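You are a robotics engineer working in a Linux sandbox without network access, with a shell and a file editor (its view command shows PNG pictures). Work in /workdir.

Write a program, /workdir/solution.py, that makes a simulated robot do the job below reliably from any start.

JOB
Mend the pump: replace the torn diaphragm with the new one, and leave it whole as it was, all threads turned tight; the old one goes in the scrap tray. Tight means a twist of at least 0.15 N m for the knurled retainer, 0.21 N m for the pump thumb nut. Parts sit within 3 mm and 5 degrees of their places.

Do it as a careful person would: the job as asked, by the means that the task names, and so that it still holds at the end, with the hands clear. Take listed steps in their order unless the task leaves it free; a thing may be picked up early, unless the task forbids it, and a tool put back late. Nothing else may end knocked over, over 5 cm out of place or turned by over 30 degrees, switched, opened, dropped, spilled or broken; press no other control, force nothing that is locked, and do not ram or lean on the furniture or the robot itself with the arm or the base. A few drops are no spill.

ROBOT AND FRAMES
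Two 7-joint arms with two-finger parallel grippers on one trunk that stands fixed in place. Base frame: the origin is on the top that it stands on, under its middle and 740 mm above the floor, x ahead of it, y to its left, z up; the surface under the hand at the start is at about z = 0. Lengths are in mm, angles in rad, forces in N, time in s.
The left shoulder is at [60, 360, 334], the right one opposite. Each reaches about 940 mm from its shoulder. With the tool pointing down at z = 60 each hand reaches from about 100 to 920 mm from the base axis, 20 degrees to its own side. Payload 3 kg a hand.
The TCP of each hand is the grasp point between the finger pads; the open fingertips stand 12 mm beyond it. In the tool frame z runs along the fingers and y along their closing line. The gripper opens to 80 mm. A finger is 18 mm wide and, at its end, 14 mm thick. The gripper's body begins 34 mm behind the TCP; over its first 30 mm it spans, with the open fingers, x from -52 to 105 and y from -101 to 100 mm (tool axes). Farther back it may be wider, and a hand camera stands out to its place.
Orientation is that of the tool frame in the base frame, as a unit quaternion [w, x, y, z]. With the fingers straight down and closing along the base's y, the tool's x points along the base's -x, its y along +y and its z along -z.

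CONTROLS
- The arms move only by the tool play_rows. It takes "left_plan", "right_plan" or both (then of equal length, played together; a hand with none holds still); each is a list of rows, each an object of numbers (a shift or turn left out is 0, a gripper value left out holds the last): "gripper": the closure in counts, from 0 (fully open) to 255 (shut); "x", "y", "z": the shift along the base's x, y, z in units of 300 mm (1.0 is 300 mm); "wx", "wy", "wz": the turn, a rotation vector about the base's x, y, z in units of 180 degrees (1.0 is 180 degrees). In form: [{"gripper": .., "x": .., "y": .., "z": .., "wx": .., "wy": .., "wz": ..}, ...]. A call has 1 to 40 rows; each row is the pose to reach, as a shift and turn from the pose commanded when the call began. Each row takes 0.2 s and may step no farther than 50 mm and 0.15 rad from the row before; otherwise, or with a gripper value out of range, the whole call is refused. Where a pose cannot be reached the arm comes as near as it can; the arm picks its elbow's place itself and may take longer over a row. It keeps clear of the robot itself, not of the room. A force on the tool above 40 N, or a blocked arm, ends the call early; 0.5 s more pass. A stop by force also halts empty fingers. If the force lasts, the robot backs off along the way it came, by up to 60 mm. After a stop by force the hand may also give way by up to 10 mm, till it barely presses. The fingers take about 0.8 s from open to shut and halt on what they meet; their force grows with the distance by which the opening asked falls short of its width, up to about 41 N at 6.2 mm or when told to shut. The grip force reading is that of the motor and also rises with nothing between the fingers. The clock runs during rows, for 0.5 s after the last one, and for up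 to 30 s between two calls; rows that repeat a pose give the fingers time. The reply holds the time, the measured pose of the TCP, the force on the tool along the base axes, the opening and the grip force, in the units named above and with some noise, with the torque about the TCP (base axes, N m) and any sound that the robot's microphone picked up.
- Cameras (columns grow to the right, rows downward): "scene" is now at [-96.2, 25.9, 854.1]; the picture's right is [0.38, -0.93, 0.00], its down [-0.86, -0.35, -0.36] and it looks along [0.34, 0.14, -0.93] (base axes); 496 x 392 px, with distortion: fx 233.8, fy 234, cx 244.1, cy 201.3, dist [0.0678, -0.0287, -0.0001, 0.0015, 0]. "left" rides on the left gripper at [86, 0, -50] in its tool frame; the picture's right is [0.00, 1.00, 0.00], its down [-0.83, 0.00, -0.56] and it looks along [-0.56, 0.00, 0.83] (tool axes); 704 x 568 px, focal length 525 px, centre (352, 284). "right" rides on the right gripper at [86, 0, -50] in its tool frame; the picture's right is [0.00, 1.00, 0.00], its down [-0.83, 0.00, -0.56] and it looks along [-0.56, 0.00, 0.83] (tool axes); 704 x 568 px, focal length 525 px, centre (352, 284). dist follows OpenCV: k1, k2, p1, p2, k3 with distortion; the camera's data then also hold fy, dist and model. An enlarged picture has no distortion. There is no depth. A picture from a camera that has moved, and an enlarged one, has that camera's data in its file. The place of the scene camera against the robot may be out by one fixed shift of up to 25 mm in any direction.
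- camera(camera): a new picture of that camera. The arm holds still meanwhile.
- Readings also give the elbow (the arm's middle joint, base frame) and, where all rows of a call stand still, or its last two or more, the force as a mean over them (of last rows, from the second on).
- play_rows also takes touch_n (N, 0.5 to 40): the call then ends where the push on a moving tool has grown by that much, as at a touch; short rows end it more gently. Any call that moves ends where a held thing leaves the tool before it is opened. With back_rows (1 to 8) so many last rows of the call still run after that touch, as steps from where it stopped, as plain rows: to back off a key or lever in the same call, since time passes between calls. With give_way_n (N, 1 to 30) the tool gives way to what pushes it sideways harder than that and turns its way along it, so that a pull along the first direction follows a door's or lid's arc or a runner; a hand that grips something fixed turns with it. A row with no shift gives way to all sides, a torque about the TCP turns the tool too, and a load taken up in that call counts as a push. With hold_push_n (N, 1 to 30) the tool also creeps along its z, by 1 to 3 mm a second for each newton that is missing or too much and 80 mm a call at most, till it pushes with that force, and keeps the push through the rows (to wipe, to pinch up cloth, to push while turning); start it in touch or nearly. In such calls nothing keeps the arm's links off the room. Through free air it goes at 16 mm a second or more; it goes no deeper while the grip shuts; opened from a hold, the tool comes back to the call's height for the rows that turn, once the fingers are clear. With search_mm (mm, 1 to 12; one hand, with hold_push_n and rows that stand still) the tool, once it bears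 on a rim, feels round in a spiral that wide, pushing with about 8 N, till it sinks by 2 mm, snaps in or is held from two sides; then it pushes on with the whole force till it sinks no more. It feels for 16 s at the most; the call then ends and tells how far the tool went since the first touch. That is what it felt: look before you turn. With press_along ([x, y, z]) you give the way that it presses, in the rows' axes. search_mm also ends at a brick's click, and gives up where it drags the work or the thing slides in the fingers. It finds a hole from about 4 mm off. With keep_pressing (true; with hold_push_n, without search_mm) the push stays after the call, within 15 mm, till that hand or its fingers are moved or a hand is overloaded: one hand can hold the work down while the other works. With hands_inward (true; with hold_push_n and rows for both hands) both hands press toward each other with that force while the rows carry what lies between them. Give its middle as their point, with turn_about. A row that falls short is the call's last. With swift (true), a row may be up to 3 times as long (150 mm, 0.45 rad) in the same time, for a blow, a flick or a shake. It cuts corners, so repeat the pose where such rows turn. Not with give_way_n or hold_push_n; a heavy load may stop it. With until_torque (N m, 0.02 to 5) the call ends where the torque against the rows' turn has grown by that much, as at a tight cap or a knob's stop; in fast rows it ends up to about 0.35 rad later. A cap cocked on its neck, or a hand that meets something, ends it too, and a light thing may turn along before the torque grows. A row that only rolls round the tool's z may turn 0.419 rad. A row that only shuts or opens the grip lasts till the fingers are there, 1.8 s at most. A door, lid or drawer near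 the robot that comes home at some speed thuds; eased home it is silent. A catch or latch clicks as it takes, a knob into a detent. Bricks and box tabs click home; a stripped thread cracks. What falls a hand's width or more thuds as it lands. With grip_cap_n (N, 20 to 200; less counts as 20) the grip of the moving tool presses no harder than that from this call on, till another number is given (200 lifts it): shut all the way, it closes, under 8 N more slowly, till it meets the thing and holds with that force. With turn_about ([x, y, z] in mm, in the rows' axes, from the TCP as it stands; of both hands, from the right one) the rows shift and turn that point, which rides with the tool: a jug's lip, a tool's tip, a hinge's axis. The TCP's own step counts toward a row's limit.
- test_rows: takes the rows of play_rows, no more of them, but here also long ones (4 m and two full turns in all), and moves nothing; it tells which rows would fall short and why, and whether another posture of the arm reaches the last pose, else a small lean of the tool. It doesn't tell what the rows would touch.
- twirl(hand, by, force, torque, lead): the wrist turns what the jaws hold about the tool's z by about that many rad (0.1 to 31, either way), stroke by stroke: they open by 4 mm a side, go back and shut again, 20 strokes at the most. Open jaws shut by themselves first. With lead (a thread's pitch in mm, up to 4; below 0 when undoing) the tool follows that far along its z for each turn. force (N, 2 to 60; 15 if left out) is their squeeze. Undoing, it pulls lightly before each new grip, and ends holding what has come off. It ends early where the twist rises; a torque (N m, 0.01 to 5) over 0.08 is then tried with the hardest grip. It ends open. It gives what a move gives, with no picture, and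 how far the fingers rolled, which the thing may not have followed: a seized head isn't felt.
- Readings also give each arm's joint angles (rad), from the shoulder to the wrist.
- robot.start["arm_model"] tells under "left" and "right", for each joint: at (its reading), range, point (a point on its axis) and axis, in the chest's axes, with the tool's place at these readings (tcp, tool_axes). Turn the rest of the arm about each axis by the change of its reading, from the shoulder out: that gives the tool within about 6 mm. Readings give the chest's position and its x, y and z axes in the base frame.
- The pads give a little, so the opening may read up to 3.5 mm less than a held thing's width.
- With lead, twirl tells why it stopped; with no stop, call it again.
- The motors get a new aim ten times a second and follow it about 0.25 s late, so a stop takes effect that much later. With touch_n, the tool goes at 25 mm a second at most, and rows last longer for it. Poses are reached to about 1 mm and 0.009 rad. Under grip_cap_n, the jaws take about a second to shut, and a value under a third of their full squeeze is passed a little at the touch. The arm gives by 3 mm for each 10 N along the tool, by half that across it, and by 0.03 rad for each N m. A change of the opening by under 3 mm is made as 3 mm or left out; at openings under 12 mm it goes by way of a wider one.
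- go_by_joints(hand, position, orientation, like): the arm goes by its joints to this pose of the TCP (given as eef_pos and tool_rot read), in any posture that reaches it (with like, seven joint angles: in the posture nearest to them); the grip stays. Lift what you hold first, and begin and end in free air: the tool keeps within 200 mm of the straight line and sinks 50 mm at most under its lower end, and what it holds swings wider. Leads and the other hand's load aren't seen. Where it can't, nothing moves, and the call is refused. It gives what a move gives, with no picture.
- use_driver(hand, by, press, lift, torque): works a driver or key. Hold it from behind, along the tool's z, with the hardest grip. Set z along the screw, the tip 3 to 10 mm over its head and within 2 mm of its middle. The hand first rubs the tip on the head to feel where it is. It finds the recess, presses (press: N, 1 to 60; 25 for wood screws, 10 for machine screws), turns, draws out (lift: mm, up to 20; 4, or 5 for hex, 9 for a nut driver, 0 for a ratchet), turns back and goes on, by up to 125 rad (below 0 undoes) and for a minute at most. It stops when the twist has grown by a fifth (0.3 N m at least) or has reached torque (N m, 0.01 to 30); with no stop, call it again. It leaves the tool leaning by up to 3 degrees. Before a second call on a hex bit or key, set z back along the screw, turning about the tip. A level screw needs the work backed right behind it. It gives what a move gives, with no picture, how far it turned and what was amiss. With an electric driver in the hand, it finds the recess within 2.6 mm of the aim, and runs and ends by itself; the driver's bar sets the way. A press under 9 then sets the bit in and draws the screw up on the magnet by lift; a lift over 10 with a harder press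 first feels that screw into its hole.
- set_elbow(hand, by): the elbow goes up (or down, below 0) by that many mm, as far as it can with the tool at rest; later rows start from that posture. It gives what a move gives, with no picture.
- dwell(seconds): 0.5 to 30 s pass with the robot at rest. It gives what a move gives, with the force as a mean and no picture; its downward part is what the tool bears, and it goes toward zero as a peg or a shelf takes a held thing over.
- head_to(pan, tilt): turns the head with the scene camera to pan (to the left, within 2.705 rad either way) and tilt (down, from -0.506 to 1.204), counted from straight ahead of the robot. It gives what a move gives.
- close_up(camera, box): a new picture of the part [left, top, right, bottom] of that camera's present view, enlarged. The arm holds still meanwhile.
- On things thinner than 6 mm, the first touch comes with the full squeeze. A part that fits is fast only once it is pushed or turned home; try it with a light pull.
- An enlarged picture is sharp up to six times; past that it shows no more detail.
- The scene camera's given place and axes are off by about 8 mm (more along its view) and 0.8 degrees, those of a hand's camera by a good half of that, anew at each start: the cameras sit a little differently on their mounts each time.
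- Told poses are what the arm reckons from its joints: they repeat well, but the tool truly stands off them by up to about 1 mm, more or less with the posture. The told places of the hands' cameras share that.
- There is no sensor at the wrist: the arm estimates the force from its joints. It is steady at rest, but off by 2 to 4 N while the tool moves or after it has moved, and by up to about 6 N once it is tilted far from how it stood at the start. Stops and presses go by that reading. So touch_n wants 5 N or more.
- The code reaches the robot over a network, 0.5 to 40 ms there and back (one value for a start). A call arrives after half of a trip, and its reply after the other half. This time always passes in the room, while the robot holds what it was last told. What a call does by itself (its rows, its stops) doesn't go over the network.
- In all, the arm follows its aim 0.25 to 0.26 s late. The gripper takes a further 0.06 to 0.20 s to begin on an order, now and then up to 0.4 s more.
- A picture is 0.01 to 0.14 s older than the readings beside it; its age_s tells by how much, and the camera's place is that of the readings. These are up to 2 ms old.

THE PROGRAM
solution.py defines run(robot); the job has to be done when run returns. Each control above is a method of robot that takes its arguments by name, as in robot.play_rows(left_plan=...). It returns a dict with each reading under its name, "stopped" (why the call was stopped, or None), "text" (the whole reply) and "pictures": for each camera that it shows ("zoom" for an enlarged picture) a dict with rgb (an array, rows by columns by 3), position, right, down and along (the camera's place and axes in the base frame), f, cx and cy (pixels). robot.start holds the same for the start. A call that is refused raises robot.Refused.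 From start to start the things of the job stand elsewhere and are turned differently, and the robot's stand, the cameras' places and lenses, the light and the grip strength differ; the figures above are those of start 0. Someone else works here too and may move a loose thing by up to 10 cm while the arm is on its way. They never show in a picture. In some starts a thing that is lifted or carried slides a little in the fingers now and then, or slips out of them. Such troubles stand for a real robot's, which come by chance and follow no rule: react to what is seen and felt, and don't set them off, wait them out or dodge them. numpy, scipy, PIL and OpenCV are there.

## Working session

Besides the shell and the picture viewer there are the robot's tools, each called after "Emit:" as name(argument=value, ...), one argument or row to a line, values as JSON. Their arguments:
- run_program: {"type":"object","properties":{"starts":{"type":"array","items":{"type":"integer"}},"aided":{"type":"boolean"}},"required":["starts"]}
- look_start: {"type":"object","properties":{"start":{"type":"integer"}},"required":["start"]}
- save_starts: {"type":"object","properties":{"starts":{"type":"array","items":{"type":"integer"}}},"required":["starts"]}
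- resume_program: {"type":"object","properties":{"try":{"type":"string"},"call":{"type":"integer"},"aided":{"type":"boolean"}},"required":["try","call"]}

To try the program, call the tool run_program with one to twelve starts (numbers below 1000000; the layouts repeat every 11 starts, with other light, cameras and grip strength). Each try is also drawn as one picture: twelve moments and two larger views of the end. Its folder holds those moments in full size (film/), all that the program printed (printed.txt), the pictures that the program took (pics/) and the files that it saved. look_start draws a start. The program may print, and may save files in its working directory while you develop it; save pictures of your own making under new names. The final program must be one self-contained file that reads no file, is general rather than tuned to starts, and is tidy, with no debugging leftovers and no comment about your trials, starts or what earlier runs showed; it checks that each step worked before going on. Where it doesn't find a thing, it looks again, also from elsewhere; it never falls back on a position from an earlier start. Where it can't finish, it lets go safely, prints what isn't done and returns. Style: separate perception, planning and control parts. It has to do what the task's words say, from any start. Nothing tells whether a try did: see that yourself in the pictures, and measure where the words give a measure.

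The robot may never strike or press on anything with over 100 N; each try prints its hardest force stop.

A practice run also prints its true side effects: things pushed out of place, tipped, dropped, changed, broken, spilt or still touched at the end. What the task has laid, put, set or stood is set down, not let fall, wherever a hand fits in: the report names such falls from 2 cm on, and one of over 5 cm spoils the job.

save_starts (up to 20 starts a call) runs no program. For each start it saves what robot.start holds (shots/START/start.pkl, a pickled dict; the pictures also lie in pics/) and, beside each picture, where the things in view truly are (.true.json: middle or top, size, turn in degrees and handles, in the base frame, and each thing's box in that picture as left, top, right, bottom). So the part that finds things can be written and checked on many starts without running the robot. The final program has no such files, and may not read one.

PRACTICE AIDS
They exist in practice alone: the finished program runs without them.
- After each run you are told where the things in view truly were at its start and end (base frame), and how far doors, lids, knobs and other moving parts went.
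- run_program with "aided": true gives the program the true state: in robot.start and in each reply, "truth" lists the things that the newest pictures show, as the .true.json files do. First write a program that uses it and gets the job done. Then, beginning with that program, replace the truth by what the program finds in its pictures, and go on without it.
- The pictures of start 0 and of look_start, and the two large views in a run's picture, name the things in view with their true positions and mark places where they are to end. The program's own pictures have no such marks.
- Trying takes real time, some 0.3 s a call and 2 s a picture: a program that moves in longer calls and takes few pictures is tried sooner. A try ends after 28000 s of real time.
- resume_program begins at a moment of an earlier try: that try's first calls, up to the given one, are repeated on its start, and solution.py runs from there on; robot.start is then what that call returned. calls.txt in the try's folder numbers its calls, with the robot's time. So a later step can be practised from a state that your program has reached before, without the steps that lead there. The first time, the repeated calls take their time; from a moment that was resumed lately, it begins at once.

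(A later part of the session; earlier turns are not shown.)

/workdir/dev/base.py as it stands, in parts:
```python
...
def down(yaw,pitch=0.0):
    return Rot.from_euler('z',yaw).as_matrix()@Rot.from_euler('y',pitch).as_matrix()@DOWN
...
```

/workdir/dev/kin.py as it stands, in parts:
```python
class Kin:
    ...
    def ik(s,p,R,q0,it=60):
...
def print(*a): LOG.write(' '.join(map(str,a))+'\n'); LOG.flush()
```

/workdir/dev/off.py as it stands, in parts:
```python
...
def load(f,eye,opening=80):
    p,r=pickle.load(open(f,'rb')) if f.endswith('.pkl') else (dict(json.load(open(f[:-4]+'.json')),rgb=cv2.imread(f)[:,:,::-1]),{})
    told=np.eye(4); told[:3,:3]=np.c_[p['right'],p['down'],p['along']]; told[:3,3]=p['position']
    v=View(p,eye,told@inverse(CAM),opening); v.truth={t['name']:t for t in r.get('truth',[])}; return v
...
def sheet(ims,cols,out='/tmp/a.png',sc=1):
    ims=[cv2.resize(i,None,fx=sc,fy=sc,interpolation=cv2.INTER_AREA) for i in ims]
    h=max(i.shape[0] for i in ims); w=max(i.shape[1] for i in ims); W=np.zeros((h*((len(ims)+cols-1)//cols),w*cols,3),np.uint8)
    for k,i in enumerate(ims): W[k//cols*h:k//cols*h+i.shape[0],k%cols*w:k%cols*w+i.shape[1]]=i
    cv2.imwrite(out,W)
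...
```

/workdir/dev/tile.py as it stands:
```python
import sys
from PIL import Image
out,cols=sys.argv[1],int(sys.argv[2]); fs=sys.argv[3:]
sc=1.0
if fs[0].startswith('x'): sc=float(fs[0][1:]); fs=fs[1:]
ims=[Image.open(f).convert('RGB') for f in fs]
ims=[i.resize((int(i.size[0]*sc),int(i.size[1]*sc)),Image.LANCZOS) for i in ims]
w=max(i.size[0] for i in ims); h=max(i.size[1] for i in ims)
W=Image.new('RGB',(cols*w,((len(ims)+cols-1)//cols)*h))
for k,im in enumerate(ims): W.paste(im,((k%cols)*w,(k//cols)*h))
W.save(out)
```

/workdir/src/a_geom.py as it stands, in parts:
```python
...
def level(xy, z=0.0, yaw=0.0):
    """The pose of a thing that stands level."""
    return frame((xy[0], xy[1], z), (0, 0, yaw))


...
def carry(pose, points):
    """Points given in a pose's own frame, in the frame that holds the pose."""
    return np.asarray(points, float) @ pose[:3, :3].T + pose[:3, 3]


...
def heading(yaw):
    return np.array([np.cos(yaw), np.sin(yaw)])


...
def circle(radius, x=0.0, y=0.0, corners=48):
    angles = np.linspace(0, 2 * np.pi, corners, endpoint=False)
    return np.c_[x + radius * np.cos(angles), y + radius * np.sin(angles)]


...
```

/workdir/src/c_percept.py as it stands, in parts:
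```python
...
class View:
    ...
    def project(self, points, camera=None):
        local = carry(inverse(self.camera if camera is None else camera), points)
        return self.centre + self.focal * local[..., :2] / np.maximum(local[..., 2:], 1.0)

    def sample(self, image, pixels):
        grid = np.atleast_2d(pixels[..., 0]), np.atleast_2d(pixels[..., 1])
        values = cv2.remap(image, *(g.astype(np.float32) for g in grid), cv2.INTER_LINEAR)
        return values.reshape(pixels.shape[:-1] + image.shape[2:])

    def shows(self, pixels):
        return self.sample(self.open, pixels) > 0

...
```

View /tmp/a.png

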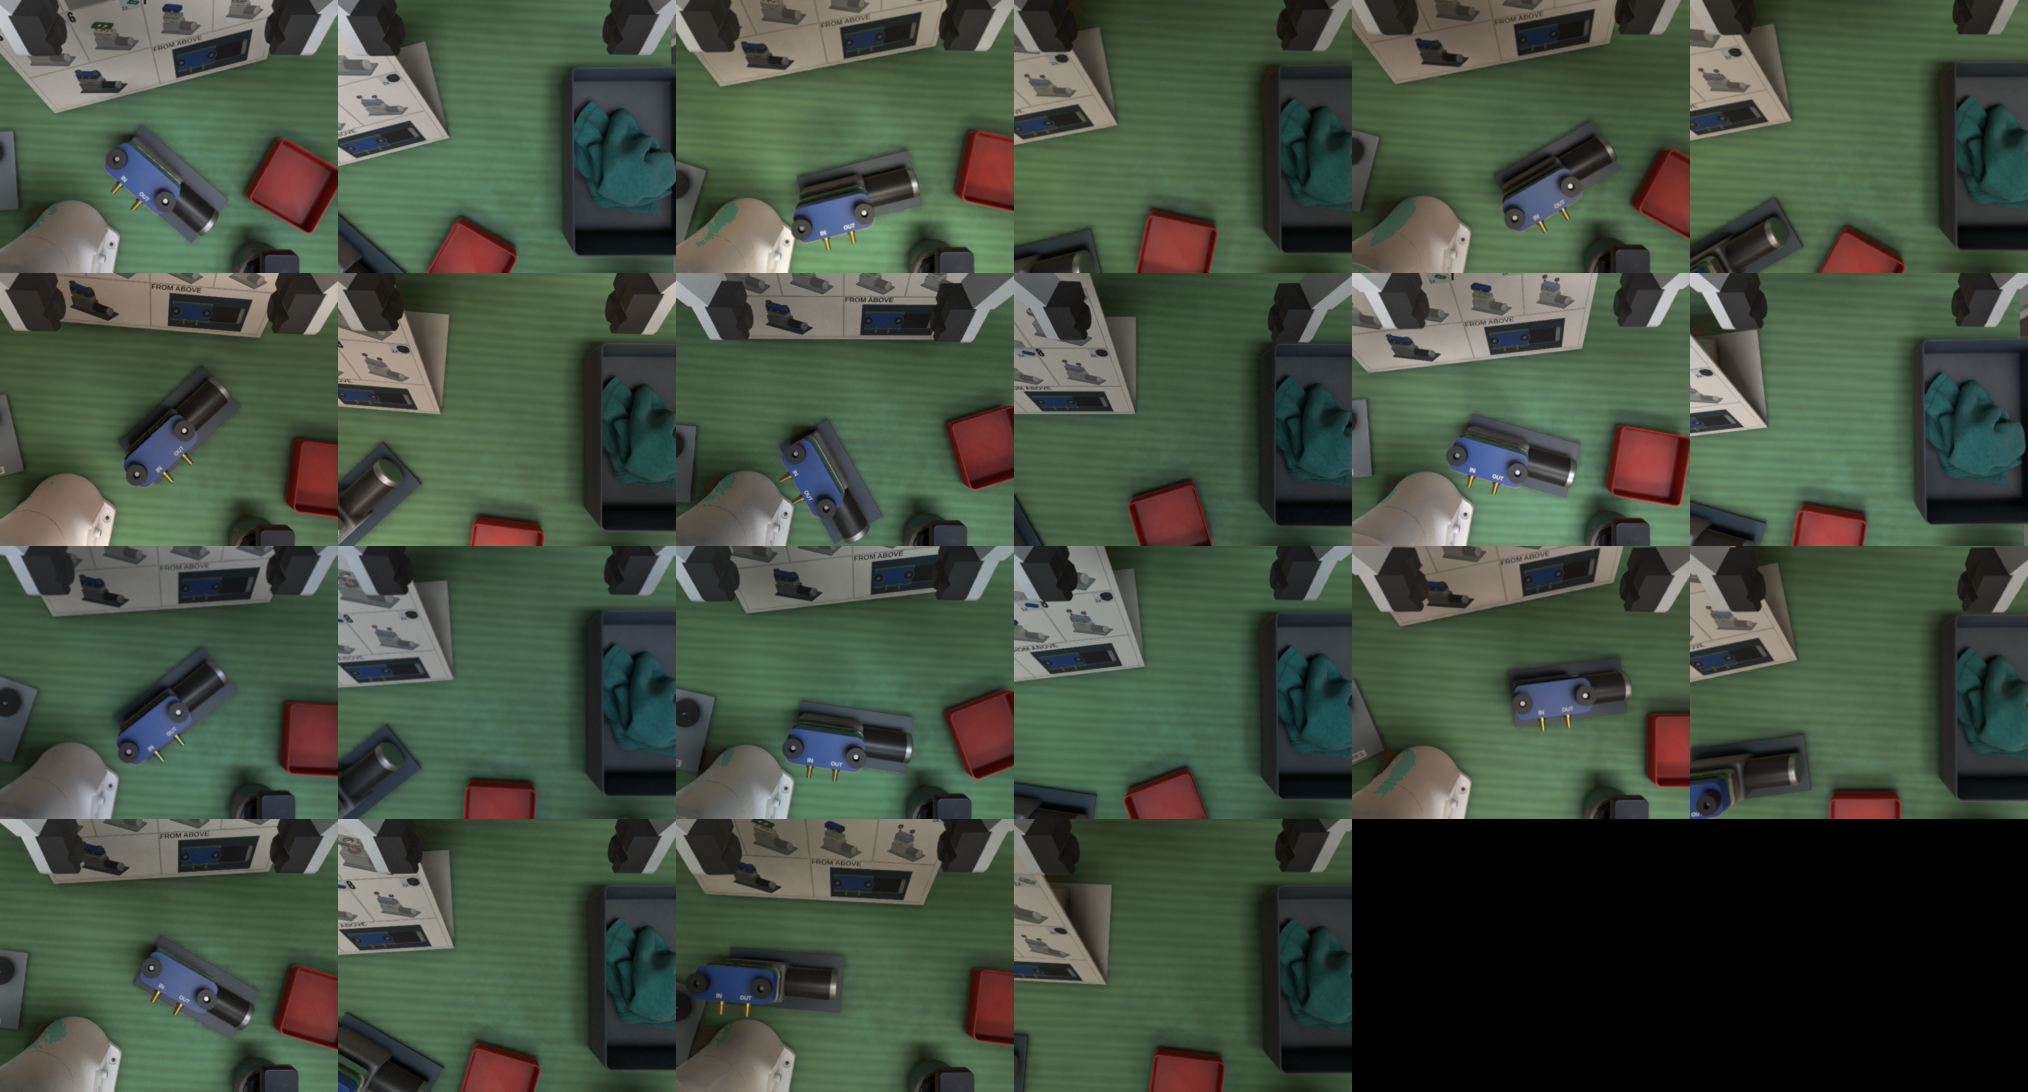

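```bash
cd /workdir && ls dev; for r in 012 014 015; do echo "== $r"; sed -n '/^LOG\|^def run\|^def stroke\|^def undo\|^def unscrew/,$p' runs/${r}_start8/solution.py | head -75; done | cut -c1-260; tail -30 runs/015_start8/printed.txt | cut -c1-250
```

```text
base.py
dims.py
e19.py
e22.py
exp.py
kin.py
model21.py
mount8.pkl
off.py
tile.py
== 012
LOG=open('log.txt','w')
def print(*a): LOG.write(' '.join(map(str,a))+'\n'); LOG.flush()
Z=np.array([0,0,1.])
def still(a):
    r=a.robot.dwell(seconds=0.5); brief(r,a.hand); print('   mean',r.get(a.hand+'_mean force')); return r
def RZ(t): return Rot.from_euler('z',t).as_matrix()
def play(a,way,**kw):
    rows=[]
    for dz,dyaw,w in way:
        row={'z':dz/300,'wz':dyaw/np.pi}
        if w is not None: row['gripper']=counts(w)
        rows.append(row)
    a.r=a.robot.play_rows(right_plan=rows,**kw)
    if 'commanded pose is now' in a.r['text'] or 'out of reach' in a.r['text']: sync(a,a.r)
    else: a.p=a.p+Z*way[-1][0]; a.R=RZ(way[-1][1])@a.R
    brief(a.r); return a.r
def undo(a,stroke,pitch,wopen,wshut,pull_from):
    n=int(np.ceil(stroke/0.41)); rise=pitch*stroke/2/np.pi; total=0; pulled=0
    for k in range(40):
        way=[]; z=0;y=0
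        if k:
            z=-pulled
            if pulled: way.append((z,0,None))
            way.append((z,0,wopen))
            way+=[(z,-stroke*i/n,None) for i in range(1,n+1)]; y=-stroke
            way.append((z,y,None))
        way.append((z,y,wshut))
        way+=[(z+rise*i/n,y+stroke*i/n,None) for i in range(1,n+1)]
        total+=stroke; pulled=3.0 if total>pull_from else 0
        if pulled: way.append((z+rise+pulled,y+stroke,None))
        r=play(a,way)
        lag=a.p[2]-r['right_eef_pos'][2]
        print('turns %.2f lag %.2f'%(total/2/np.pi,lag))
        if r['stopped']: return False
        if pulled and lag<1.5: return True
def views(a,c,yaw,name,z):
    a.move(c+Z*(z+85),down(yaw)); truth(snap(a.robot,'right',name+'_h'),'nut','plate','gask','head','diaph','retain')
    p,R=look_pose(c+Z*z,190,yaw,0.595); a.move(p,R); snap(a.robot,'right',name+'_t',[146,118,558,450])
    a.move(c+Z*(z+85),down(yaw))
def park(a,spot,z,yaw,w):
    a.move([*a.p[:2],200],step=15); brief(a.r)
    a.move([*spot,200],down(yaw)); a.move([*spot,z+15]); a.move([*spot,z],step=4); brief(a.r); grip(a,w); a.move([*spot,z+80])
    snap(a.robot,'right','park%d_%d'%tuple(spot)); a.move([*spot,230])
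import time
def run(robot):
    t0=time.time()
    a=Arm(robot,'right'); b=Arm(robot,'left')
    b.move([330,600,400],down(0.6))
    c=np.array([229.4,123.6,0]); th=np.radians(-83)
    u=np.array([np.cos(th),np.sin(th),0]); yaw=th+np.pi
    a.move(c+Z*330,down(yaw))
    for k,dy in enumerate((-1.2,1.2)):
        a.move(c+Z*230,down(yaw+dy)); snap(robot,'right','cal%d'%k)
    views(a,c,yaw,'full',140)
    for k,s in enumerate((1,-1)):
        n=c+u*44*s
        a.move(n+Z*200,down(yaw-1.57)); grip(a,42); a.move(n+Z*146,step=15); brief(a.r)
        undo(a,np.pi,1.25,37,20,5*6.28)
        print('time',time.time()-t0)
        a.move(a.p+Z*12,step=4); truth(snap(robot,'right','nut%d_up'%k),'nut')
        park(a,(330+60*k,-190),15,yaw,50)
    views(a,c,yaw,'head',131)
    grip(a,70); a.move(c+Z*150); a.move(c+Z*126,step=8); brief(a.r); grip(a,0); snap(robot,'right','head_grip')
    a.move(c+Z*160,step=5); brief(a.r); truth(snap(robot,'right','head_up'),'head','gask')
    park(a,(450,-130),15,yaw,70)
    views(a,c,yaw,'gasket',111)
    print('time',time.time()-t0)
== 014
LOG=open('log.txt','w')
def print(*a): LOG.write(' '.join(map(str,a))+'\n'); LOG.flush()
Z=np.array([0,0,1.])
def still(a):
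    r=a.robot.dwell(seconds=0.5); brief(r,a.hand); print('   mean',r.get(a.hand+'_mean force')); return r
def RZ(t): return Rot.from_euler('z',t).as_matrix()
def play(a,way,**kw):
    rows=[]
    for dz,dyaw,w in way:
        row={'z':dz/300,'wz':dyaw/np.pi}
        if w is not None: row['gripper']=counts(w)
        rows.append(row)
    a.r=a.robot.play_rows(right_plan=rows,**kw)
    if 'commanded pose is now' in a.r['text'] or 'out of reach' in a.r['text']: sync(a,a.r)
    else: a.p=a.p+Z*way[-1][0]; a.R=RZ(way[-1][1])@a.R
    brief(a.r); return a.r
def undo(a,stroke,pitch,wopen,wshut,pull_from):
    n=int(np.ceil(stroke/0.41)); rise=pitch*stroke/2/np.pi; total=0; pulled=0
    for k in range(40):
        way=[]; z=0;y=0
        if k:
            z=-pulled
            if pulled: way.append((z,0,None))
            way.append((z,0,wopen))
            way+=[(z,-stroke*i/n,None) for i in range(1,n+1)]; y=-stroke
            way.append((z,y,None))
        way.append((z,y,wshut))
        way+=[(z+rise*i/n,y+stroke*i/n,None) for i in range(1,n+1)]
        total+=stroke; pulled=3.0 if total>pull_from else 0
        if pulled: way.append((z+rise+pulled,y+stroke,None))
        r=play(a,way)
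        lag=a.p[2]-r['right_eef_pos'][2]
        print('turns %.2f lag %.2f'%(total/2/np.pi,lag))
        if r['stopped']: return False
        if pulled and lag<1.5: return True
def views(a,c,yaw,name,z):
    a.move(c+Z*(z+85),down(yaw)); truth(snap(a.robot,'right',name+'_h'),'nut','plate','gask','head','diaph','retain')
    p,R=look_pose(c+Z*z,190,yaw,0.595); a.move(p,R); snap(a.robot,'right',name+'_t',[146,118,558,450])
    a.move(c+Z*(z+85),down(yaw))
def park(a,spot,z,yaw,w):
    a.move([*a.p[:2],200],step=15); brief(a.r)
    a.move([*spot,200],down(yaw)); a.move([*spot,z+15]); a.move([*spot,z],step=4); brief(a.r); grip(a,w); a.move([*spot,z+80])
    snap(a.robot,'right','park%d_%d'%tuple(spot)); a.move([*spot,230])
import time
def run(robot):
    t0=time.time()
    r=robot.dwell(seconds=0.5); robot.start=r
    a=Arm(robot,'right')
    c=np.array([229.4,123.2,0]); th=np.radians(-83)
    u=np.array([np.cos(th),np.sin(th),0]); yaw=th+np.pi
    a.move(c+Z*170,down(yaw-0.75)); grip(a,40); a.move(c+Z*120,step=20); a.move(c+Z*100,step=5); brief(a.r); snap(robot,'right','ret_grip')
    undo(a,1.5,1.0,35,19,1.5*6.28)
    truth(snap(robot,'right','ret_off'),'retain')
    a.move(a.p+Z*10,down(yaw),step=4); truth(snap(robot,'right','ret_up'),'retain')
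    park(a,(300,-20),18,yaw,50)
    a.move(c+Z*230); views(a,c,yaw,'torn',90)
    p,R=look_pose(c+Z*100,210,yaw-1.57,-0.5); a.move(p+Z*60,R); a.move(p,R); r=snap(robot,'right','side0',[146,118,558,450]);  a.move(p+Z*60,R)
    a.move(c+Z*180,down(yaw+0.62)); grip(a,66); a.move(c+Z*110,step=20); a.move(c+Z*88,step=5); brief(a.r); grip(a,0); snap(robot,'right','torn_grip')
    a.move(c+Z*110,step=5); brief(a.r); truth(snap(robot,'right','torn_up'),'torn')
    a.move(c+Z*190);  snap(robot,'right','seat')
    print('time',time.time()-t0)
== 015
LOG=open('log.txt','w')
def print(*a): LOG.write(' '.join(map(str,a))+'\n'); LOG.flush()
Z=np.array([0,0,1.])
def still(a):
    r=a.robot.dwell(seconds=0.5); brief(r,a.hand); print('   mean',r.get(a.hand+'_mean force')); return r
def RZ(t): return Rot.from_euler('z',t).as_matrix()
def play(a,way,**kw):
    rows=[]
    for dz,dyaw,w in way:
        row={'z':dz/300,'wz':dyaw/np.pi}
        if w is not None: row['gripper']=counts(w)
        rows.append(row)
    a.r=a.robot.play_rows(right_plan=rows,**kw)
    if 'commanded pose is now' in a.r['text'] or 'out of reach' in a.r['text']: sync(a,a.r)
    else: a.p=a.p+Z*way[-1][0]; a.R=RZ(way[-1][1])@a.R
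    brief(a.r); return a.r
def undo(a,stroke,pitch,wopen,wshut,pull_from):
    n=int(np.ceil(stroke/0.41)); rise=pitch*stroke/2/np.pi; total=0; pulled=0
    for k in range(40):
        way=[]; z=0;y=0
        if k:
            z=-pulled
            if pulled: way.append((z,0,None))
            way.append((z,0,wopen))
            way+=[(z,-stroke*i/n,None) for i in range(1,n+1)]; y=-stroke
            way.append((z,y,None))
        way.append((z,y,wshut))
        way+=[(z+rise*i/n,y+stroke*i/n,None) for i in range(1,n+1)]
        total+=stroke; pulled=3.0 if total>pull_from else 0
        if pulled: way.append((z+rise+pulled,y+stroke,None))
        r=play(a,way)
        lag=a.p[2]-r['right_eef_pos'][2]
        print('turns %.2f lag %.2f'%(total/2/np.pi,lag))
        if r['stopped']: return False
        if pulled and lag<1.5: return True
def views(a,c,yaw,name,z):
    a.move(c+Z*(z+85),down(yaw)); truth(snap(a.robot,'right',name+'_h'),'nut','plate','gask','head','diaph','retain')
    p,R=look_pose(c+Z*z,190,yaw,0.595); a.move(p,R); snap(a.robot,'right',name+'_t',[146,118,558,450])
    a.move(c+Z*(z+85),down(yaw))
def park(a,spot,z,yaw,w):
    a.move([*a.p[:2],200],step=15); brief(a.r)
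    a.move([*spot,200],down(yaw)); a.move([*spot,z+15]); a.move([*spot,z],step=4); brief(a.r); grip(a,w); a.move([*spot,z+80])
    snap(a.robot,'right','park%d_%d'%tuple(spot)); a.move([*spot,230])
import time
def run(robot):
    t0=time.time()
    r=robot.dwell(seconds=0.5); robot.start=r
    a=Arm(robot,'right')
    c=np.array([229.4,123.2,0]); th=np.radians(-83)
    u=np.array([np.cos(th),np.sin(th),0]); yaw=th+np.pi
    brief(r)
    a.move([229.0,123.6,113],down(yaw+0.75),step=4); brief(a.r)
    for z in (110,108,106.5,105,103.5):
        a.move([229.0,123.6,z],step=2); brief(a.r)
    truth(snap(robot,'right','on0'),'retain')
    st=1.5; n=4; drop=0.8*st/6.283
    for k in range(3):
        if k: play(a,[(0,0,35)]+[(0,st*i/n,None) for i in range(1,n+1)]+[(0,st,None),(0,st,19)])
        play(a,[(-drop*i/n,-st*i/n,None) for i in range(1,n+1)],until_torque=0.3)
        truth(snap(robot,'right','on%d'%(k+1)),'retain')
        play(a,[(4.5,0,None)]); play(a,[(-4.5,0,None)])
    for k in range(30):
        play(a,[(0,0,35)]+[(0,st*i/n,None) for i in range(1,n+1)]+[(0,st,None),(0,st,19)])
        r=play(a,[(-drop*i/n,-st*i/n,None) for i in range(1,n+1)],until_torque=0.3)
        if r['stopped']: break
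    print(r['text'].split('\n')[-3:])
    truth(snap(robot,'right','on_end'),'retain')
    still(a)
    for k in range(8):
        play(a,[(0,-0.03,None)]); 
    still(a); grip(a,35); still(a)
    truth(snap(robot,'right','on_end2'),'retain')
    print('time',time.time()-t0)
```

```bash
cd /workdir && cut -c1-230 runs/015_start8/log.txt | sed 's/  */ /g' | awk 'NR<=34 || NR>62' | cut -c1-200; grep -n -i "motor\|wheel" runs/0{09,10,11}_start*/solution.py | head; ls runs
```

```text
 t 402.2 [229.8, 123.5, 118.8] yaw 97.5 F [-1.1, 0.7, -1.5] T [-0.17, 0.07, -0.02] open 26.0 38.4 None []
move right [229. 123.6 113. ] -> [229.3 123.8 112.5] None [-1.185, -0.367, 2.457, 2.34, 0.442, 0.553, -1.513]
 t 404.0 [229.3, 123.8, 112.5] yaw 139.7 F [-2.2, 0.6, -0.9] T [-0.11, -0.18, 0.12] open 26.0 38.5 None []
move right [229. 123.6 110. ] -> [229.4 123.9 109.4] None [-1.189, -0.375, 2.463, 2.339, 0.452, 0.55, -1.518]
 t 404.9 [229.4, 123.9, 109.4] yaw 139.5 F [-2.2, 1.1, -0.7] T [-0.27, -0.12, 0.18] open 26.0 38.5 None []
move right [229. 123.6 108. ] -> [229.2 123.9 107.8] None [-1.192, -0.379, 2.466, 2.339, 0.457, 0.546, -1.522]
 t 405.7 [229.2, 123.9, 107.8] yaw 139.5 F [-2.0, 1.3, -1.0] T [-0.23, -0.24, 0.18] open 26.0 38.5 None []
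move right [229. 123.6 106.5] -> [228.8 123.7 105.7] None [-1.194, -0.384, 2.471, 2.339, 0.464, 0.543, -1.525]
 t 406.4 [228.8, 123.7, 105.7] yaw 139.5 F [-3.2, 1.3, -0.8] T [-0.31, -0.31, 0.05] open 26.0 38.6 None []
move right [229. 123.6 105. ] -> [228.8 123.7 105.7] None [-1.194, -0.384, 2.471, 2.339, 0.464, 0.543, -1.527]
 t 407.2 [228.8, 123.7, 105.7] yaw 139.5 F [-3.3, 0.0, 2.7] T [-0.34, -0.33, 0.05] open 26.0 38.6 None []
move right [229. 123.6 103.5] -> [228.8 123.7 105.7] None [-1.194, -0.386, 2.471, 2.339, 0.466, 0.543, -1.527]
 t 407.9 [228.8, 123.7, 105.7] yaw 139.5 F [-3.6, -1.0, 5.4] T [-0.36, -0.32, 0.05] open 26.0 38.1 None []
 TRUTH knurled retainer [230.0, 123.0, 94.0] [27.0, 27.0, 13.0] 5.0 0 [88.0, 101.0]
 t 409.3 [229.3, 123.7, 105.3] yaw 53.9 F [-2.3, -1.7, 5.2] T [-0.38, -0.06, 0.24] open 26.0 38.1 None []
 TRUTH knurled retainer [230.0, 123.0, 94.0] [27.0, 27.0, 13.0] -80.0 0 [88.0, 101.0]
 t 410.1 [229.3, 123.7, 105.4] yaw 53.9 F [-0.7, 2.0, -6.0] T [-0.32, -0.07, 0.23] open 26.0 38.1 None []
 t 410.9 [229.3, 123.7, 105.3] yaw 53.9 F [-2.4, -2.2, 4.9] T [-0.39, -0.06, 0.24] open 26.0 38.4 None []
 t 414.2 [228.8, 123.7, 102.9] yaw 139.8 F [-0.1, 0.9, 0.4] T [0.0, 0.14, 0.03] open 26.0 38.4 None []
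 t 415.6 [229.6, 124.0, 102.7] yaw 53.9 F [-0.3, 2.2, -1.3] T [-0.38, -0.1, 0.18] open 26.0 38.7 None []
 TRUTH knurled retainer [230.0, 123.0, 94.0] [27.0, 27.0, 13.0] -166.0 0 [87.0, 100.0]
 t 416.4 [229.4, 123.9, 102.7] yaw 54.0 F [1.5, 8.4, -17.7] T [-0.34, -0.04, 0.25] open 26.0 38.5 None []
 t 417.1 [229.3, 123.9, 102.7] yaw 54.1 F [-0.3, 2.2, -1.3] T [-0.48, -0.05, 0.24] open 26.0 38.3 None []
 t 420.5 [228.4, 123.7, 103.1] yaw 140.0 F [-0.1, 0.9, -0.7] T [-0.27, 0.15, 0.12] open 26.0 38.4 None []
 t 421.8 [228.9, 123.8, 102.8] yaw 53.7 F [-1.2, 0.1, 1.1] T [-0.1, -0.19, -0.06] open 26.0 39.0 None []
 TRUTH knurled retainer [230.0, 123.0, 94.0] [27.0, 27.0, 13.0] 108.0 0 [87.0, 100.0]
 t 422.6 [228.9, 123.8, 102.8] yaw 53.9 F [0.2, 3.8, -10.2] T [-0.06, -0.2, -0.08] open 26.0 38.4 None []
 t 423.4 [228.9, 123.8, 102.8] yaw 53.9 F [-1.8, -0.3, 1.0] T [-0.12, -0.18, -0.09] open 26.0 38.2 None []
 t 426.7 [228.4, 123.7, 102.2] yaw 139.6 F [-1.2, 0.2, -0.4] T [-0.16, -0.03, 0.0] open 25.7 38.1 None []
 t 429.2 [229.0, 123.7, 101.9] yaw 53.9 F [-1.2, 1.1, -1.2] T [-0.16, -0.28, 0.09] open 25.7 38.5 None []
 t 433.3 [228.7, 123.6, 103.1] yaw 140.0 F [-1.1, 0.3, -0.3] T [-0.1, -0.07, 0.06] open 25.5 30.5 None []
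 t 434.6 [228.9, 123.5, 102.7] yaw 53.6 F [0.6, 2.2, -1.4] T [-0.28, 0.06, 0.09] open 25.5 30.9 None []
 t 437.2 [228.7, 123.3, 102.1] yaw 139.8 F [-1.0, 0.2, 0.3] T [-0.3, -0.07, 0.01] open 25.7 38.3 None []
 t 438.5 [228.4, 123.3, 101.8] yaw 53.4 F [-1.1, -3.8, 0.8] T [0.02, 0.23, 0.16] open 25.7 38.3 None []
 t 506.4 [228.8, 123.1, 99.1] yaw 140.0 F [0.4, -0.5, -0.7] T [0.02, 0.13, 0.1] open 25.7 38.4 None []
 t 507.7 [228.5, 123.1, 99.0] yaw 53.6 F [-2.0, -1.5, -0.4] T [-0.28, -0.05, -0.01] open 25.7 38.5 None []
 t 511.2 [228.5, 123.3, 99.3] yaw 139.9 F [-0.6, 0.2, -1.3] T [-0.04, -0.1, 0.26] open 25.7 38.0 None []
 t 512.5 [228.4, 123.2, 98.9] yaw 53.5 F [-7.0, -4.4, 1.6] T [0.01, -0.19, -0.01] open 25.7 37.9 None []
 t 516.2 [228.8, 123.1, 98.6] yaw 139.7 F [-2.6, -2.9, 1.2] T [-0.13, 0.02, 0.08] open 26.0 37.9 None []
 t 517.5 [228.3, 123.0, 98.0] yaw 53.7 F [-2.3, -2.7, -0.8] T [-0.18, 0.26, 0.13] open 26.0 38.6 None []
 t 520.8 [228.9, 123.1, 98.3] yaw 139.8 F [-2.5, -3.0, 1.0] T [-0.08, -0.04, 0.01] open 26.0 37.9 None []
 t 522.6 [228.1, 122.5, 98.0] yaw 53.8 F [-4.0, -2.7, 1.5] T [-0.16, 0.1, 0.08] open 26.0 38.8 None []
 t 525.7 [228.9, 123.1, 98.1] yaw 139.7 F [-0.2, -0.7, 0.0] T [-0.32, 0.14, -0.04] open 26.0 38.3 None []
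 t 527.5 [228.0, 122.9, 97.7] yaw 54.3 F [-1.7, -3.5, 1.1] T [-0.17, -0.06, 0.06] open 26.0 38.8 None []
 t 531.2 [228.3, 123.2, 98.1] yaw 139.8 F [-2.7, -3.5, 1.9] T [-0.01, -0.03, 0.06] open 26.0 38.5 None []
 t 532.3 [228.5, 123.4, 98.3] yaw 108.1 F [-2.0, -2.8, 3.2] T [-0.01, -0.07, 0.29] open 25.7 37.0 stopped in row 3 (right hand): the torque grew by the amount asked; the commanded pose is now the meas
['chest axes: [[1.0, 0.0, 0.0], [0.0, 1.0, 0.0], [0.0, 0.0, 1.0]]', 'stops so far: 1, the hardest at 40 N', 'stopped in row 3 (right hand): the torque grew by the amount asked; the commanded pose is n
 TRUTH knurled retainer [229.0, 123.0, 88.0] [27.0, 27.0, 13.0] -13.0 0 [82.0, 95.0]
 t 533.4 [228.5, 123.4, 98.3] yaw 108.2 F [-1.0, -2.4, 2.5] T [0.03, 0.02, 0.29] open 25.7 36.7 None []
 mean [-0.15, -0.56, 0.79]
 t 534.1 [228.5, 123.5, 98.3] yaw 107.2 F [-0.8, -1.8, 1.5] T [0.09, -0.17, 0.55] open 25.7 37.7 None []
 t 534.9 [228.4, 123.6, 98.2] yaw 105.6 F [0.4, 0.0, -0.5] T [-0.08, 0.14, 0.61] open 25.7 36.2 None []
 t 535.6 [228.4, 123.8, 98.2] yaw 103.4 F [-0.5, -0.1, 0.5] T [-0.08, -0.26, 0.24] open 25.5 36.5 None []
 t 536.4 [228.5, 123.5, 98.2] yaw 101.9 F [3.6, 4.6, -0.4] T [-0.14, 0.31, 0.17] open 25.5 36.4 None []
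 t 537.1 [228.5, 123.3, 98.2] yaw 99.9 F [-0.3, -0.4, -0.8] T [-0.03, 0.06, 0.18] open 25.7 37.2 None []
 t 537.9 [228.5, 123.2, 98.2] yaw 98.4 F [-1.1, 0.2, -1.0] T [-0.06, -0.08, 0.23] open 25.7 37.1 None []
 t 538.6 [228.6, 123.2, 98.2] yaw 96.7 F [-1.2, -0.4, 0.2] T [-0.04, -0.42, 0.13] open 25.5 36.6 None []
 t 539.4 [228.5, 123.3, 98.2] yaw 94.8 F [0.9, 0.6, 0.1] T [-0.24, 0.11, 0.14] open 25.5 36.7 None []
 t 540.4 [228.5, 123.2, 98.2] yaw 94.5 F [-0.9, 0.8, 0.4] T [-0.21, 0.15, 0.02] open 25.5 36.1 None []
 mean [0.14, 0.83, 0.67]
 t 541.4 [228.5, 123.2, 98.1] yaw 94.5 F [-0.6, 0.6, 0.0] T [-0.21, -0.04, -0.06] open 35.6 0.1 None []
 t 542.4 [228.5, 123.2, 98.1] yaw 94.5 F [-0.6, 0.6, 0.1] T [-0.2, -0.05, -0.06] open 35.6 0.0 None []
 mean [-0.66, 0.61, 0.02]
 TRUTH knurled retainer [229.0, 123.0, 88.0] [27.0, 27.0, 13.0] -13.0 0 [82.0, 95.0]
time 232.73464512825012
002_start0
003_start3
005_start3
006_start8
007_start8
008_start1
008_start10
008_start4
008_start9
009_start8
010_start8
011_start8
012_start8
013_start8
014_start8
015_start8
016_start1
017_start1
018_start0
018_start10
018_start4
019_start15
019_start21
020_start21
021_start11
021_start12
021_start15
022_start13
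022_start14
022_start16
022_start17
022_start18
022_start19
022_start20
022_start21
```

```bash
cd /workdir && cat > /tmp/t3.py <<'E'
exec(open('/workdir/dev/off.py').read())
def tone(rgb):
    L=np.log(rgb+4); return np.stack([L[...,0]-L[...,1],L[...,1]-L[...,2],L[...,1]],-1)
def wood(v):
    c=tone(v.rgb[::4,::4]).reshape(-1,3); c=c[(c[:,0]>0.05)&(c[:,1]>0.1)]; m=np.median(c,0)
    for _ in range(3): m=np.median(c[(np.abs(c-m)<(.06,.1,1)).all(1)],0)
    return m
out={}
for d in sorted(glob.glob('/workdir/runs/01[2-5]_start8'))+sorted(glob.glob('/workdir/runs/02[12]_start*')):
    for f in sorted(glob.glob(d+'/*.pkl')):
        v=load(f,Eye()); w=wood(v); n=f.split('/')[-1][:-4]
        for t in pickle.load(open(f,'rb'))[1].get('truth',[]):
            if 'centre' not in t or t['name'] in('pump body','pump leaflet') or 'plug' in t['name']: continue
            P=level(t['centre'],t['foot_top_z'][1] if 'tray' not in t['name'] else 4,np.radians(t['yaw']))
            nm=t['name']
            top={'pump head':('head_','full','cal','park','survey'),'head gasket':('gasket','park'),'valve plate':('valve','park'),'chamber plate':('chamber','park'),'knurled retainer':('bare','park3','side'),'torn diaphragm':('torn','bare'),'new diaphragm':('h','l','put','board','g')}.get(nm,('',))
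            if not n.startswith(top): continue
            if n.startswith('park') and t['foot_top_z'][0]>30: continue
            pts=np.array([(x,y+(10 if 'head'==nm[-4:] else 0),0) for x in(-33,-28,28,33) for y in(-15,15)]) if t['size'][0]==112 else np.c_[circle(t['size'][0]*.33,corners=8),np.zeros(8)]
            px=v.project(carry(P,pts))
            if v.shows(px).all(): out.setdefault(nm,[]).append((np.median(tone(v.sample(v.rgb,px)),0)-w,d[-7:]+n,w))
for k,l in out.items():
    a=np.array([x[0] for x in l]); print(k,len(a),'min',a.min(0),'p10',np.percentile(a,10,0),'med',np.median(a,0),'p90',np.percentile(a,90,0),'max',a.max(0))
print(np.array([x[2] for x in out['pump thumb nut'] if 'start8' in x[1]])[:,2])
E
python3 /tmp/t3.py; python3 dev/tile.py /tmp/b.png 4 x0.68 runs/022_start17/{board,l0,l1,l3,lgrip,lup,ldown,motor}.png runs/021_start15/{board,l1,l2,motor}.png
```

```text
Traceback (most recent call last):
  File "/tmp/t3.py", line 14, in <module>
    P=level(t['centre'],t['foot_top_z'][1] if 'tray' not in t['name'] else 4,np.radians(t['yaw']))
                        ~^^^^^^^^^^^^^^
KeyError: 'foot_top_z'
```

View /tmp/b.png

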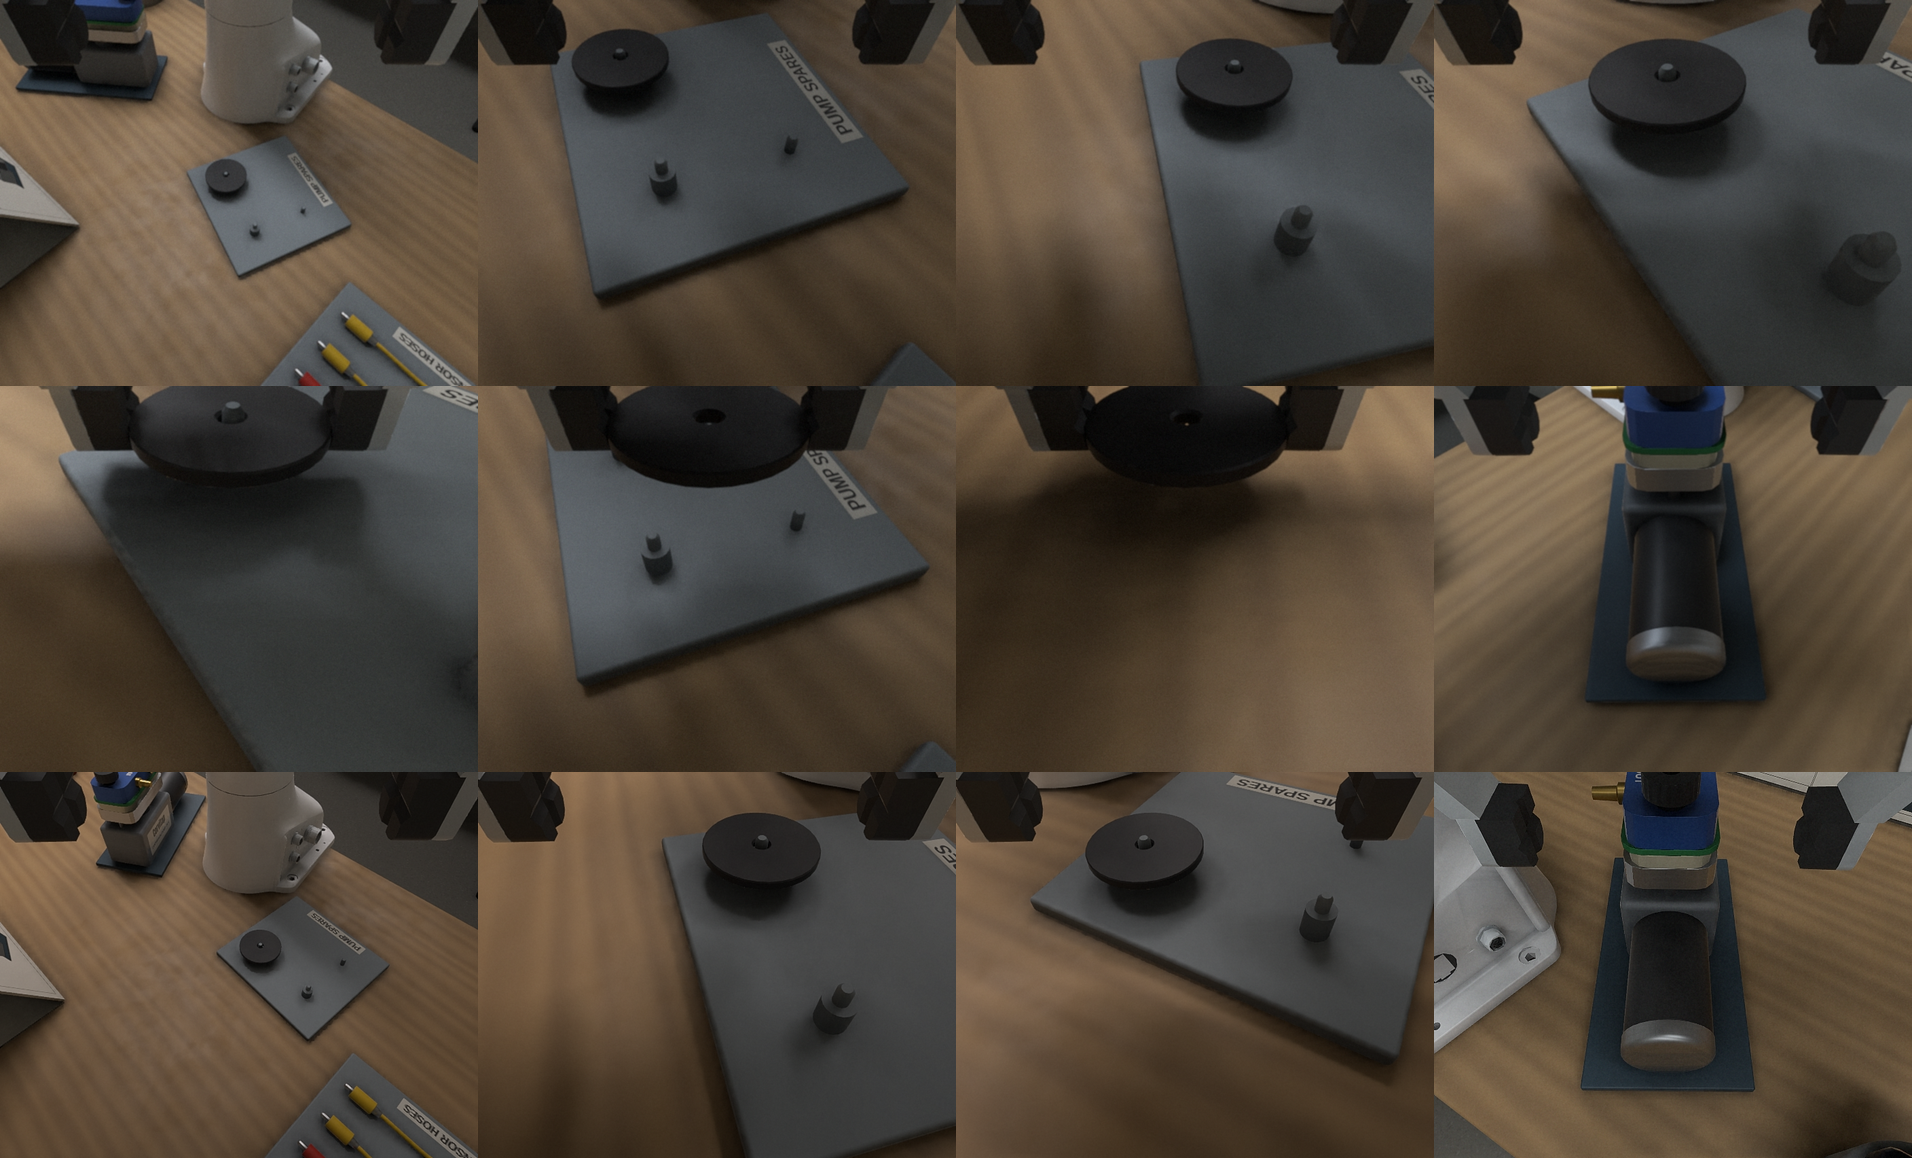

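```bash
cd /workdir && sed -i "s/if 'centre' not in t or/if 'foot_top_z' not in t or 'centre' not in t or/" /tmp/t3.py && python3 /tmp/t3.py
```

```text
pump head 18 min [-0.65 -0.87 -1.01] p10 [-0.65 -0.86 -0.85] med [-0.43 -0.71 -0.21] p90 [-0.35 -0.62 -0.07] max [-0.31 -0.54 -0.02]
pump thumb nut 36 min [-0.24 -0.39 -1.39] p10 [-0.22 -0.32 -1.27] med [-0.21 -0.31 -0.53] p90 [-0.19 -0.29 -0.24] max [-0.18 -0.27 -0.03]
head gasket 3 min [-0.94  0.16 -0.35] p10 [-0.94  0.16 -0.29] med [-0.91  0.16 -0.07] p90 [-0.88  0.17 -0.05] max [-0.87  0.17 -0.05]
knurled retainer 5 min [-0.21 -0.31 -0.7 ] p10 [-0.2  -0.3  -0.66] med [-0.18 -0.28 -0.44] p90 [-0.07 -0.11  0.17] max [-0.01 -0.01  0.28]
torn diaphragm 4 min [-0.12 -0.23 -0.76] p10 [-0.12 -0.22 -0.68] med [-0.09 -0.17 -0.38] p90 [-0.07 -0.15 -0.24] max [-0.07 -0.14 -0.22]
chamber plate 3 min [-0.21 -0.31  0.  ] p10 [-0.21 -0.3   0.04] med [-0.2  -0.29  0.2 ] p90 [-0.2  -0.29  0.44] max [-0.19 -0.28  0.5 ]
valve plate 3 min [-0.17 -0.17  0.07] p10 [-0.17 -0.17  0.15] med [-0.17 -0.17  0.48] p90 [-0.16 -0.16  0.55] max [-0.16 -0.15  0.57]
new diaphragm 219 min [-0.23 -0.4  -1.65] p10 [-0.21 -0.33 -1.29] med [-0.19 -0.31 -1.09] p90 [-0.18 -0.26 -0.43] max [-0.15 -0.21  0.09]
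spares board 11 min [-0.24 -0.31 -0.21] p10 [-0.24 -0.29 -0.12] med [-0.23 -0.29  0.03] p90 [-0.22 -0.27  0.05] max [-0.22 -0.26  0.08]
[4.78 4.78 4.83 4.83 4.76 4.76 4.74 4.74 4.65 4.52 4.52 4.43]
```

```bash
cd /workdir && cat > /tmp/t4.py <<'E'
exec(open('/workdir/dev/off.py').read())
eye=Eye(); eye.mount=pickle.load(open('/workdir/dev/mount8.pkl','rb'))
ims=[]
for f,op in (('012_start8/cal0',80),('012_start8/park330_-190',50),('012_start8/nut0_up',28),('014_start8/torn_up',50)):
    v=load('/workdir/runs/%s.pkl'%f,eye,op)
    y,z=np.meshgrid(np.arange(-75,75,1/6),np.arange(-12,24,1/6))
    im=np.ascontiguousarray(v.sample(v.rgb,v.project(carry(v.tool,np.dstack([y*0+9,-y,z]))))[:,:,::-1]*1.5).clip(0,255).astype(np.uint8)
    for k in range(-70,71,10): cv2.line(im,((k+75)*6,0),((k+75)*6,400),(0,255,0) if k else (0,0,255),1)
    for k in (-10,0,12): cv2.line(im,(0,(k+12)*6),(900,(k+12)*6),(0,255,255),1)
    ims.append(im)
sheet(ims,2)
exec(open('/workdir/dev/base.py').read()); exec(open('/workdir/dev/kin.py').read())
st=pickle.load(open('/workdir/shots/0/start.pkl','rb')); K=Kin(st,'right'); print(st['arm_model']['right']['point'],st.keys())
for z in (15,25,60,100,150,200):
    o=[]
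    for r in (220,240,260,280,300,320,340):
        for t in np.arange(0,.6,.025):
            az=1.2; q=K.ik(np.r_[np.array([60,-360])+r*heading(az),z],down(az,t),[az,0,0,2.6,0,.4,0],200)
            if q is not None and abs(q[2])<.3: break
        o.append(round(float(t),3))
    print(z,o)
E
python3 /tmp/t4.py
```

```text
(no output)
```

View /tmp/a.png

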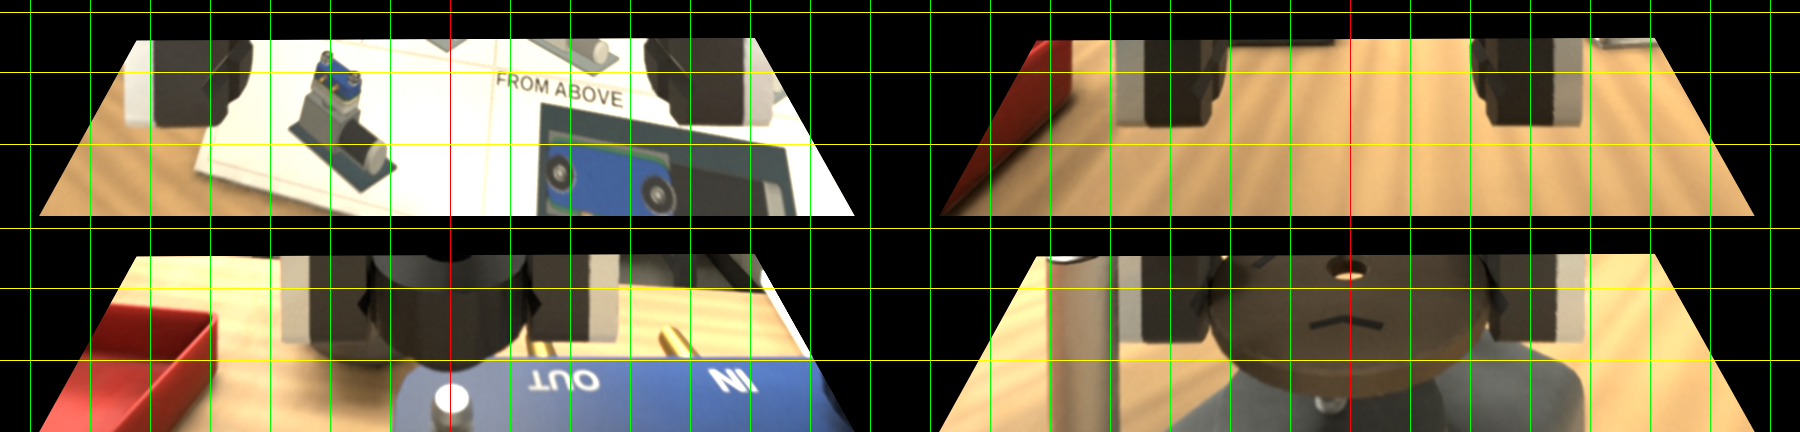

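```bash
cd /workdir && cat log.txt; rm -f log.txt; cat dev/kin.py | tail -5
```

```text
[[60.0, -360.0, 0.0], [60.0, -360.0, 0.0], [114.5, -323.5, 309.2], [177.2, -272.7, 292.1], [483.4, -26.8, 299.0], [483.4, -26.8, 299.0], [551.8, 28.5, 192.0]] dict_keys(['stopped', 'text', 't', 'left_eef_pos', 'left_tool_rot', 'left_ft_force', 'left_torque', 'left_opening', 'left_gripper_force', 'left_joint angles', 'left_elbow', 'right_eef_pos', 'right_tool_rot', 'right_ft_force', 'right_torque', 'right_opening', 'right_gripper_force', 'right_joint angles', 'right_elbow', 'chest position', 'chest axes', 'head pan, tilt', 'pictures', 'arm_model'])
15 [0.325, 0.225, 0.125, 0.025, 0.0, 0.0, 0.0]
25 [0.35, 0.25, 0.15, 0.05, 0.0, 0.0, 0.0]
60 [0.4, 0.3, 0.225, 0.125, 0.0, 0.0, 0.0]
100 [0.425, 0.325, 0.25, 0.15, 0.05, 0.0, 0.0]
150 [0.4, 0.325, 0.225, 0.15, 0.05, 0.0, 0.0]
200 [0.35, 0.25, 0.175, 0.1, 0.0, 0.0, 0.0]
def goj(a,q):
    p,R=a.kin.fk(q)
    r=a.robot.go_by_joints(hand=a.hand,position=p.tolist(),orientation=R_quat(R),like=list(map(float,q))); sync(a,r); return r
LOG=open('log.txt','w')
def print(*a): LOG.write(' '.join(map(str,a))+'\n'); LOG.flush()
```

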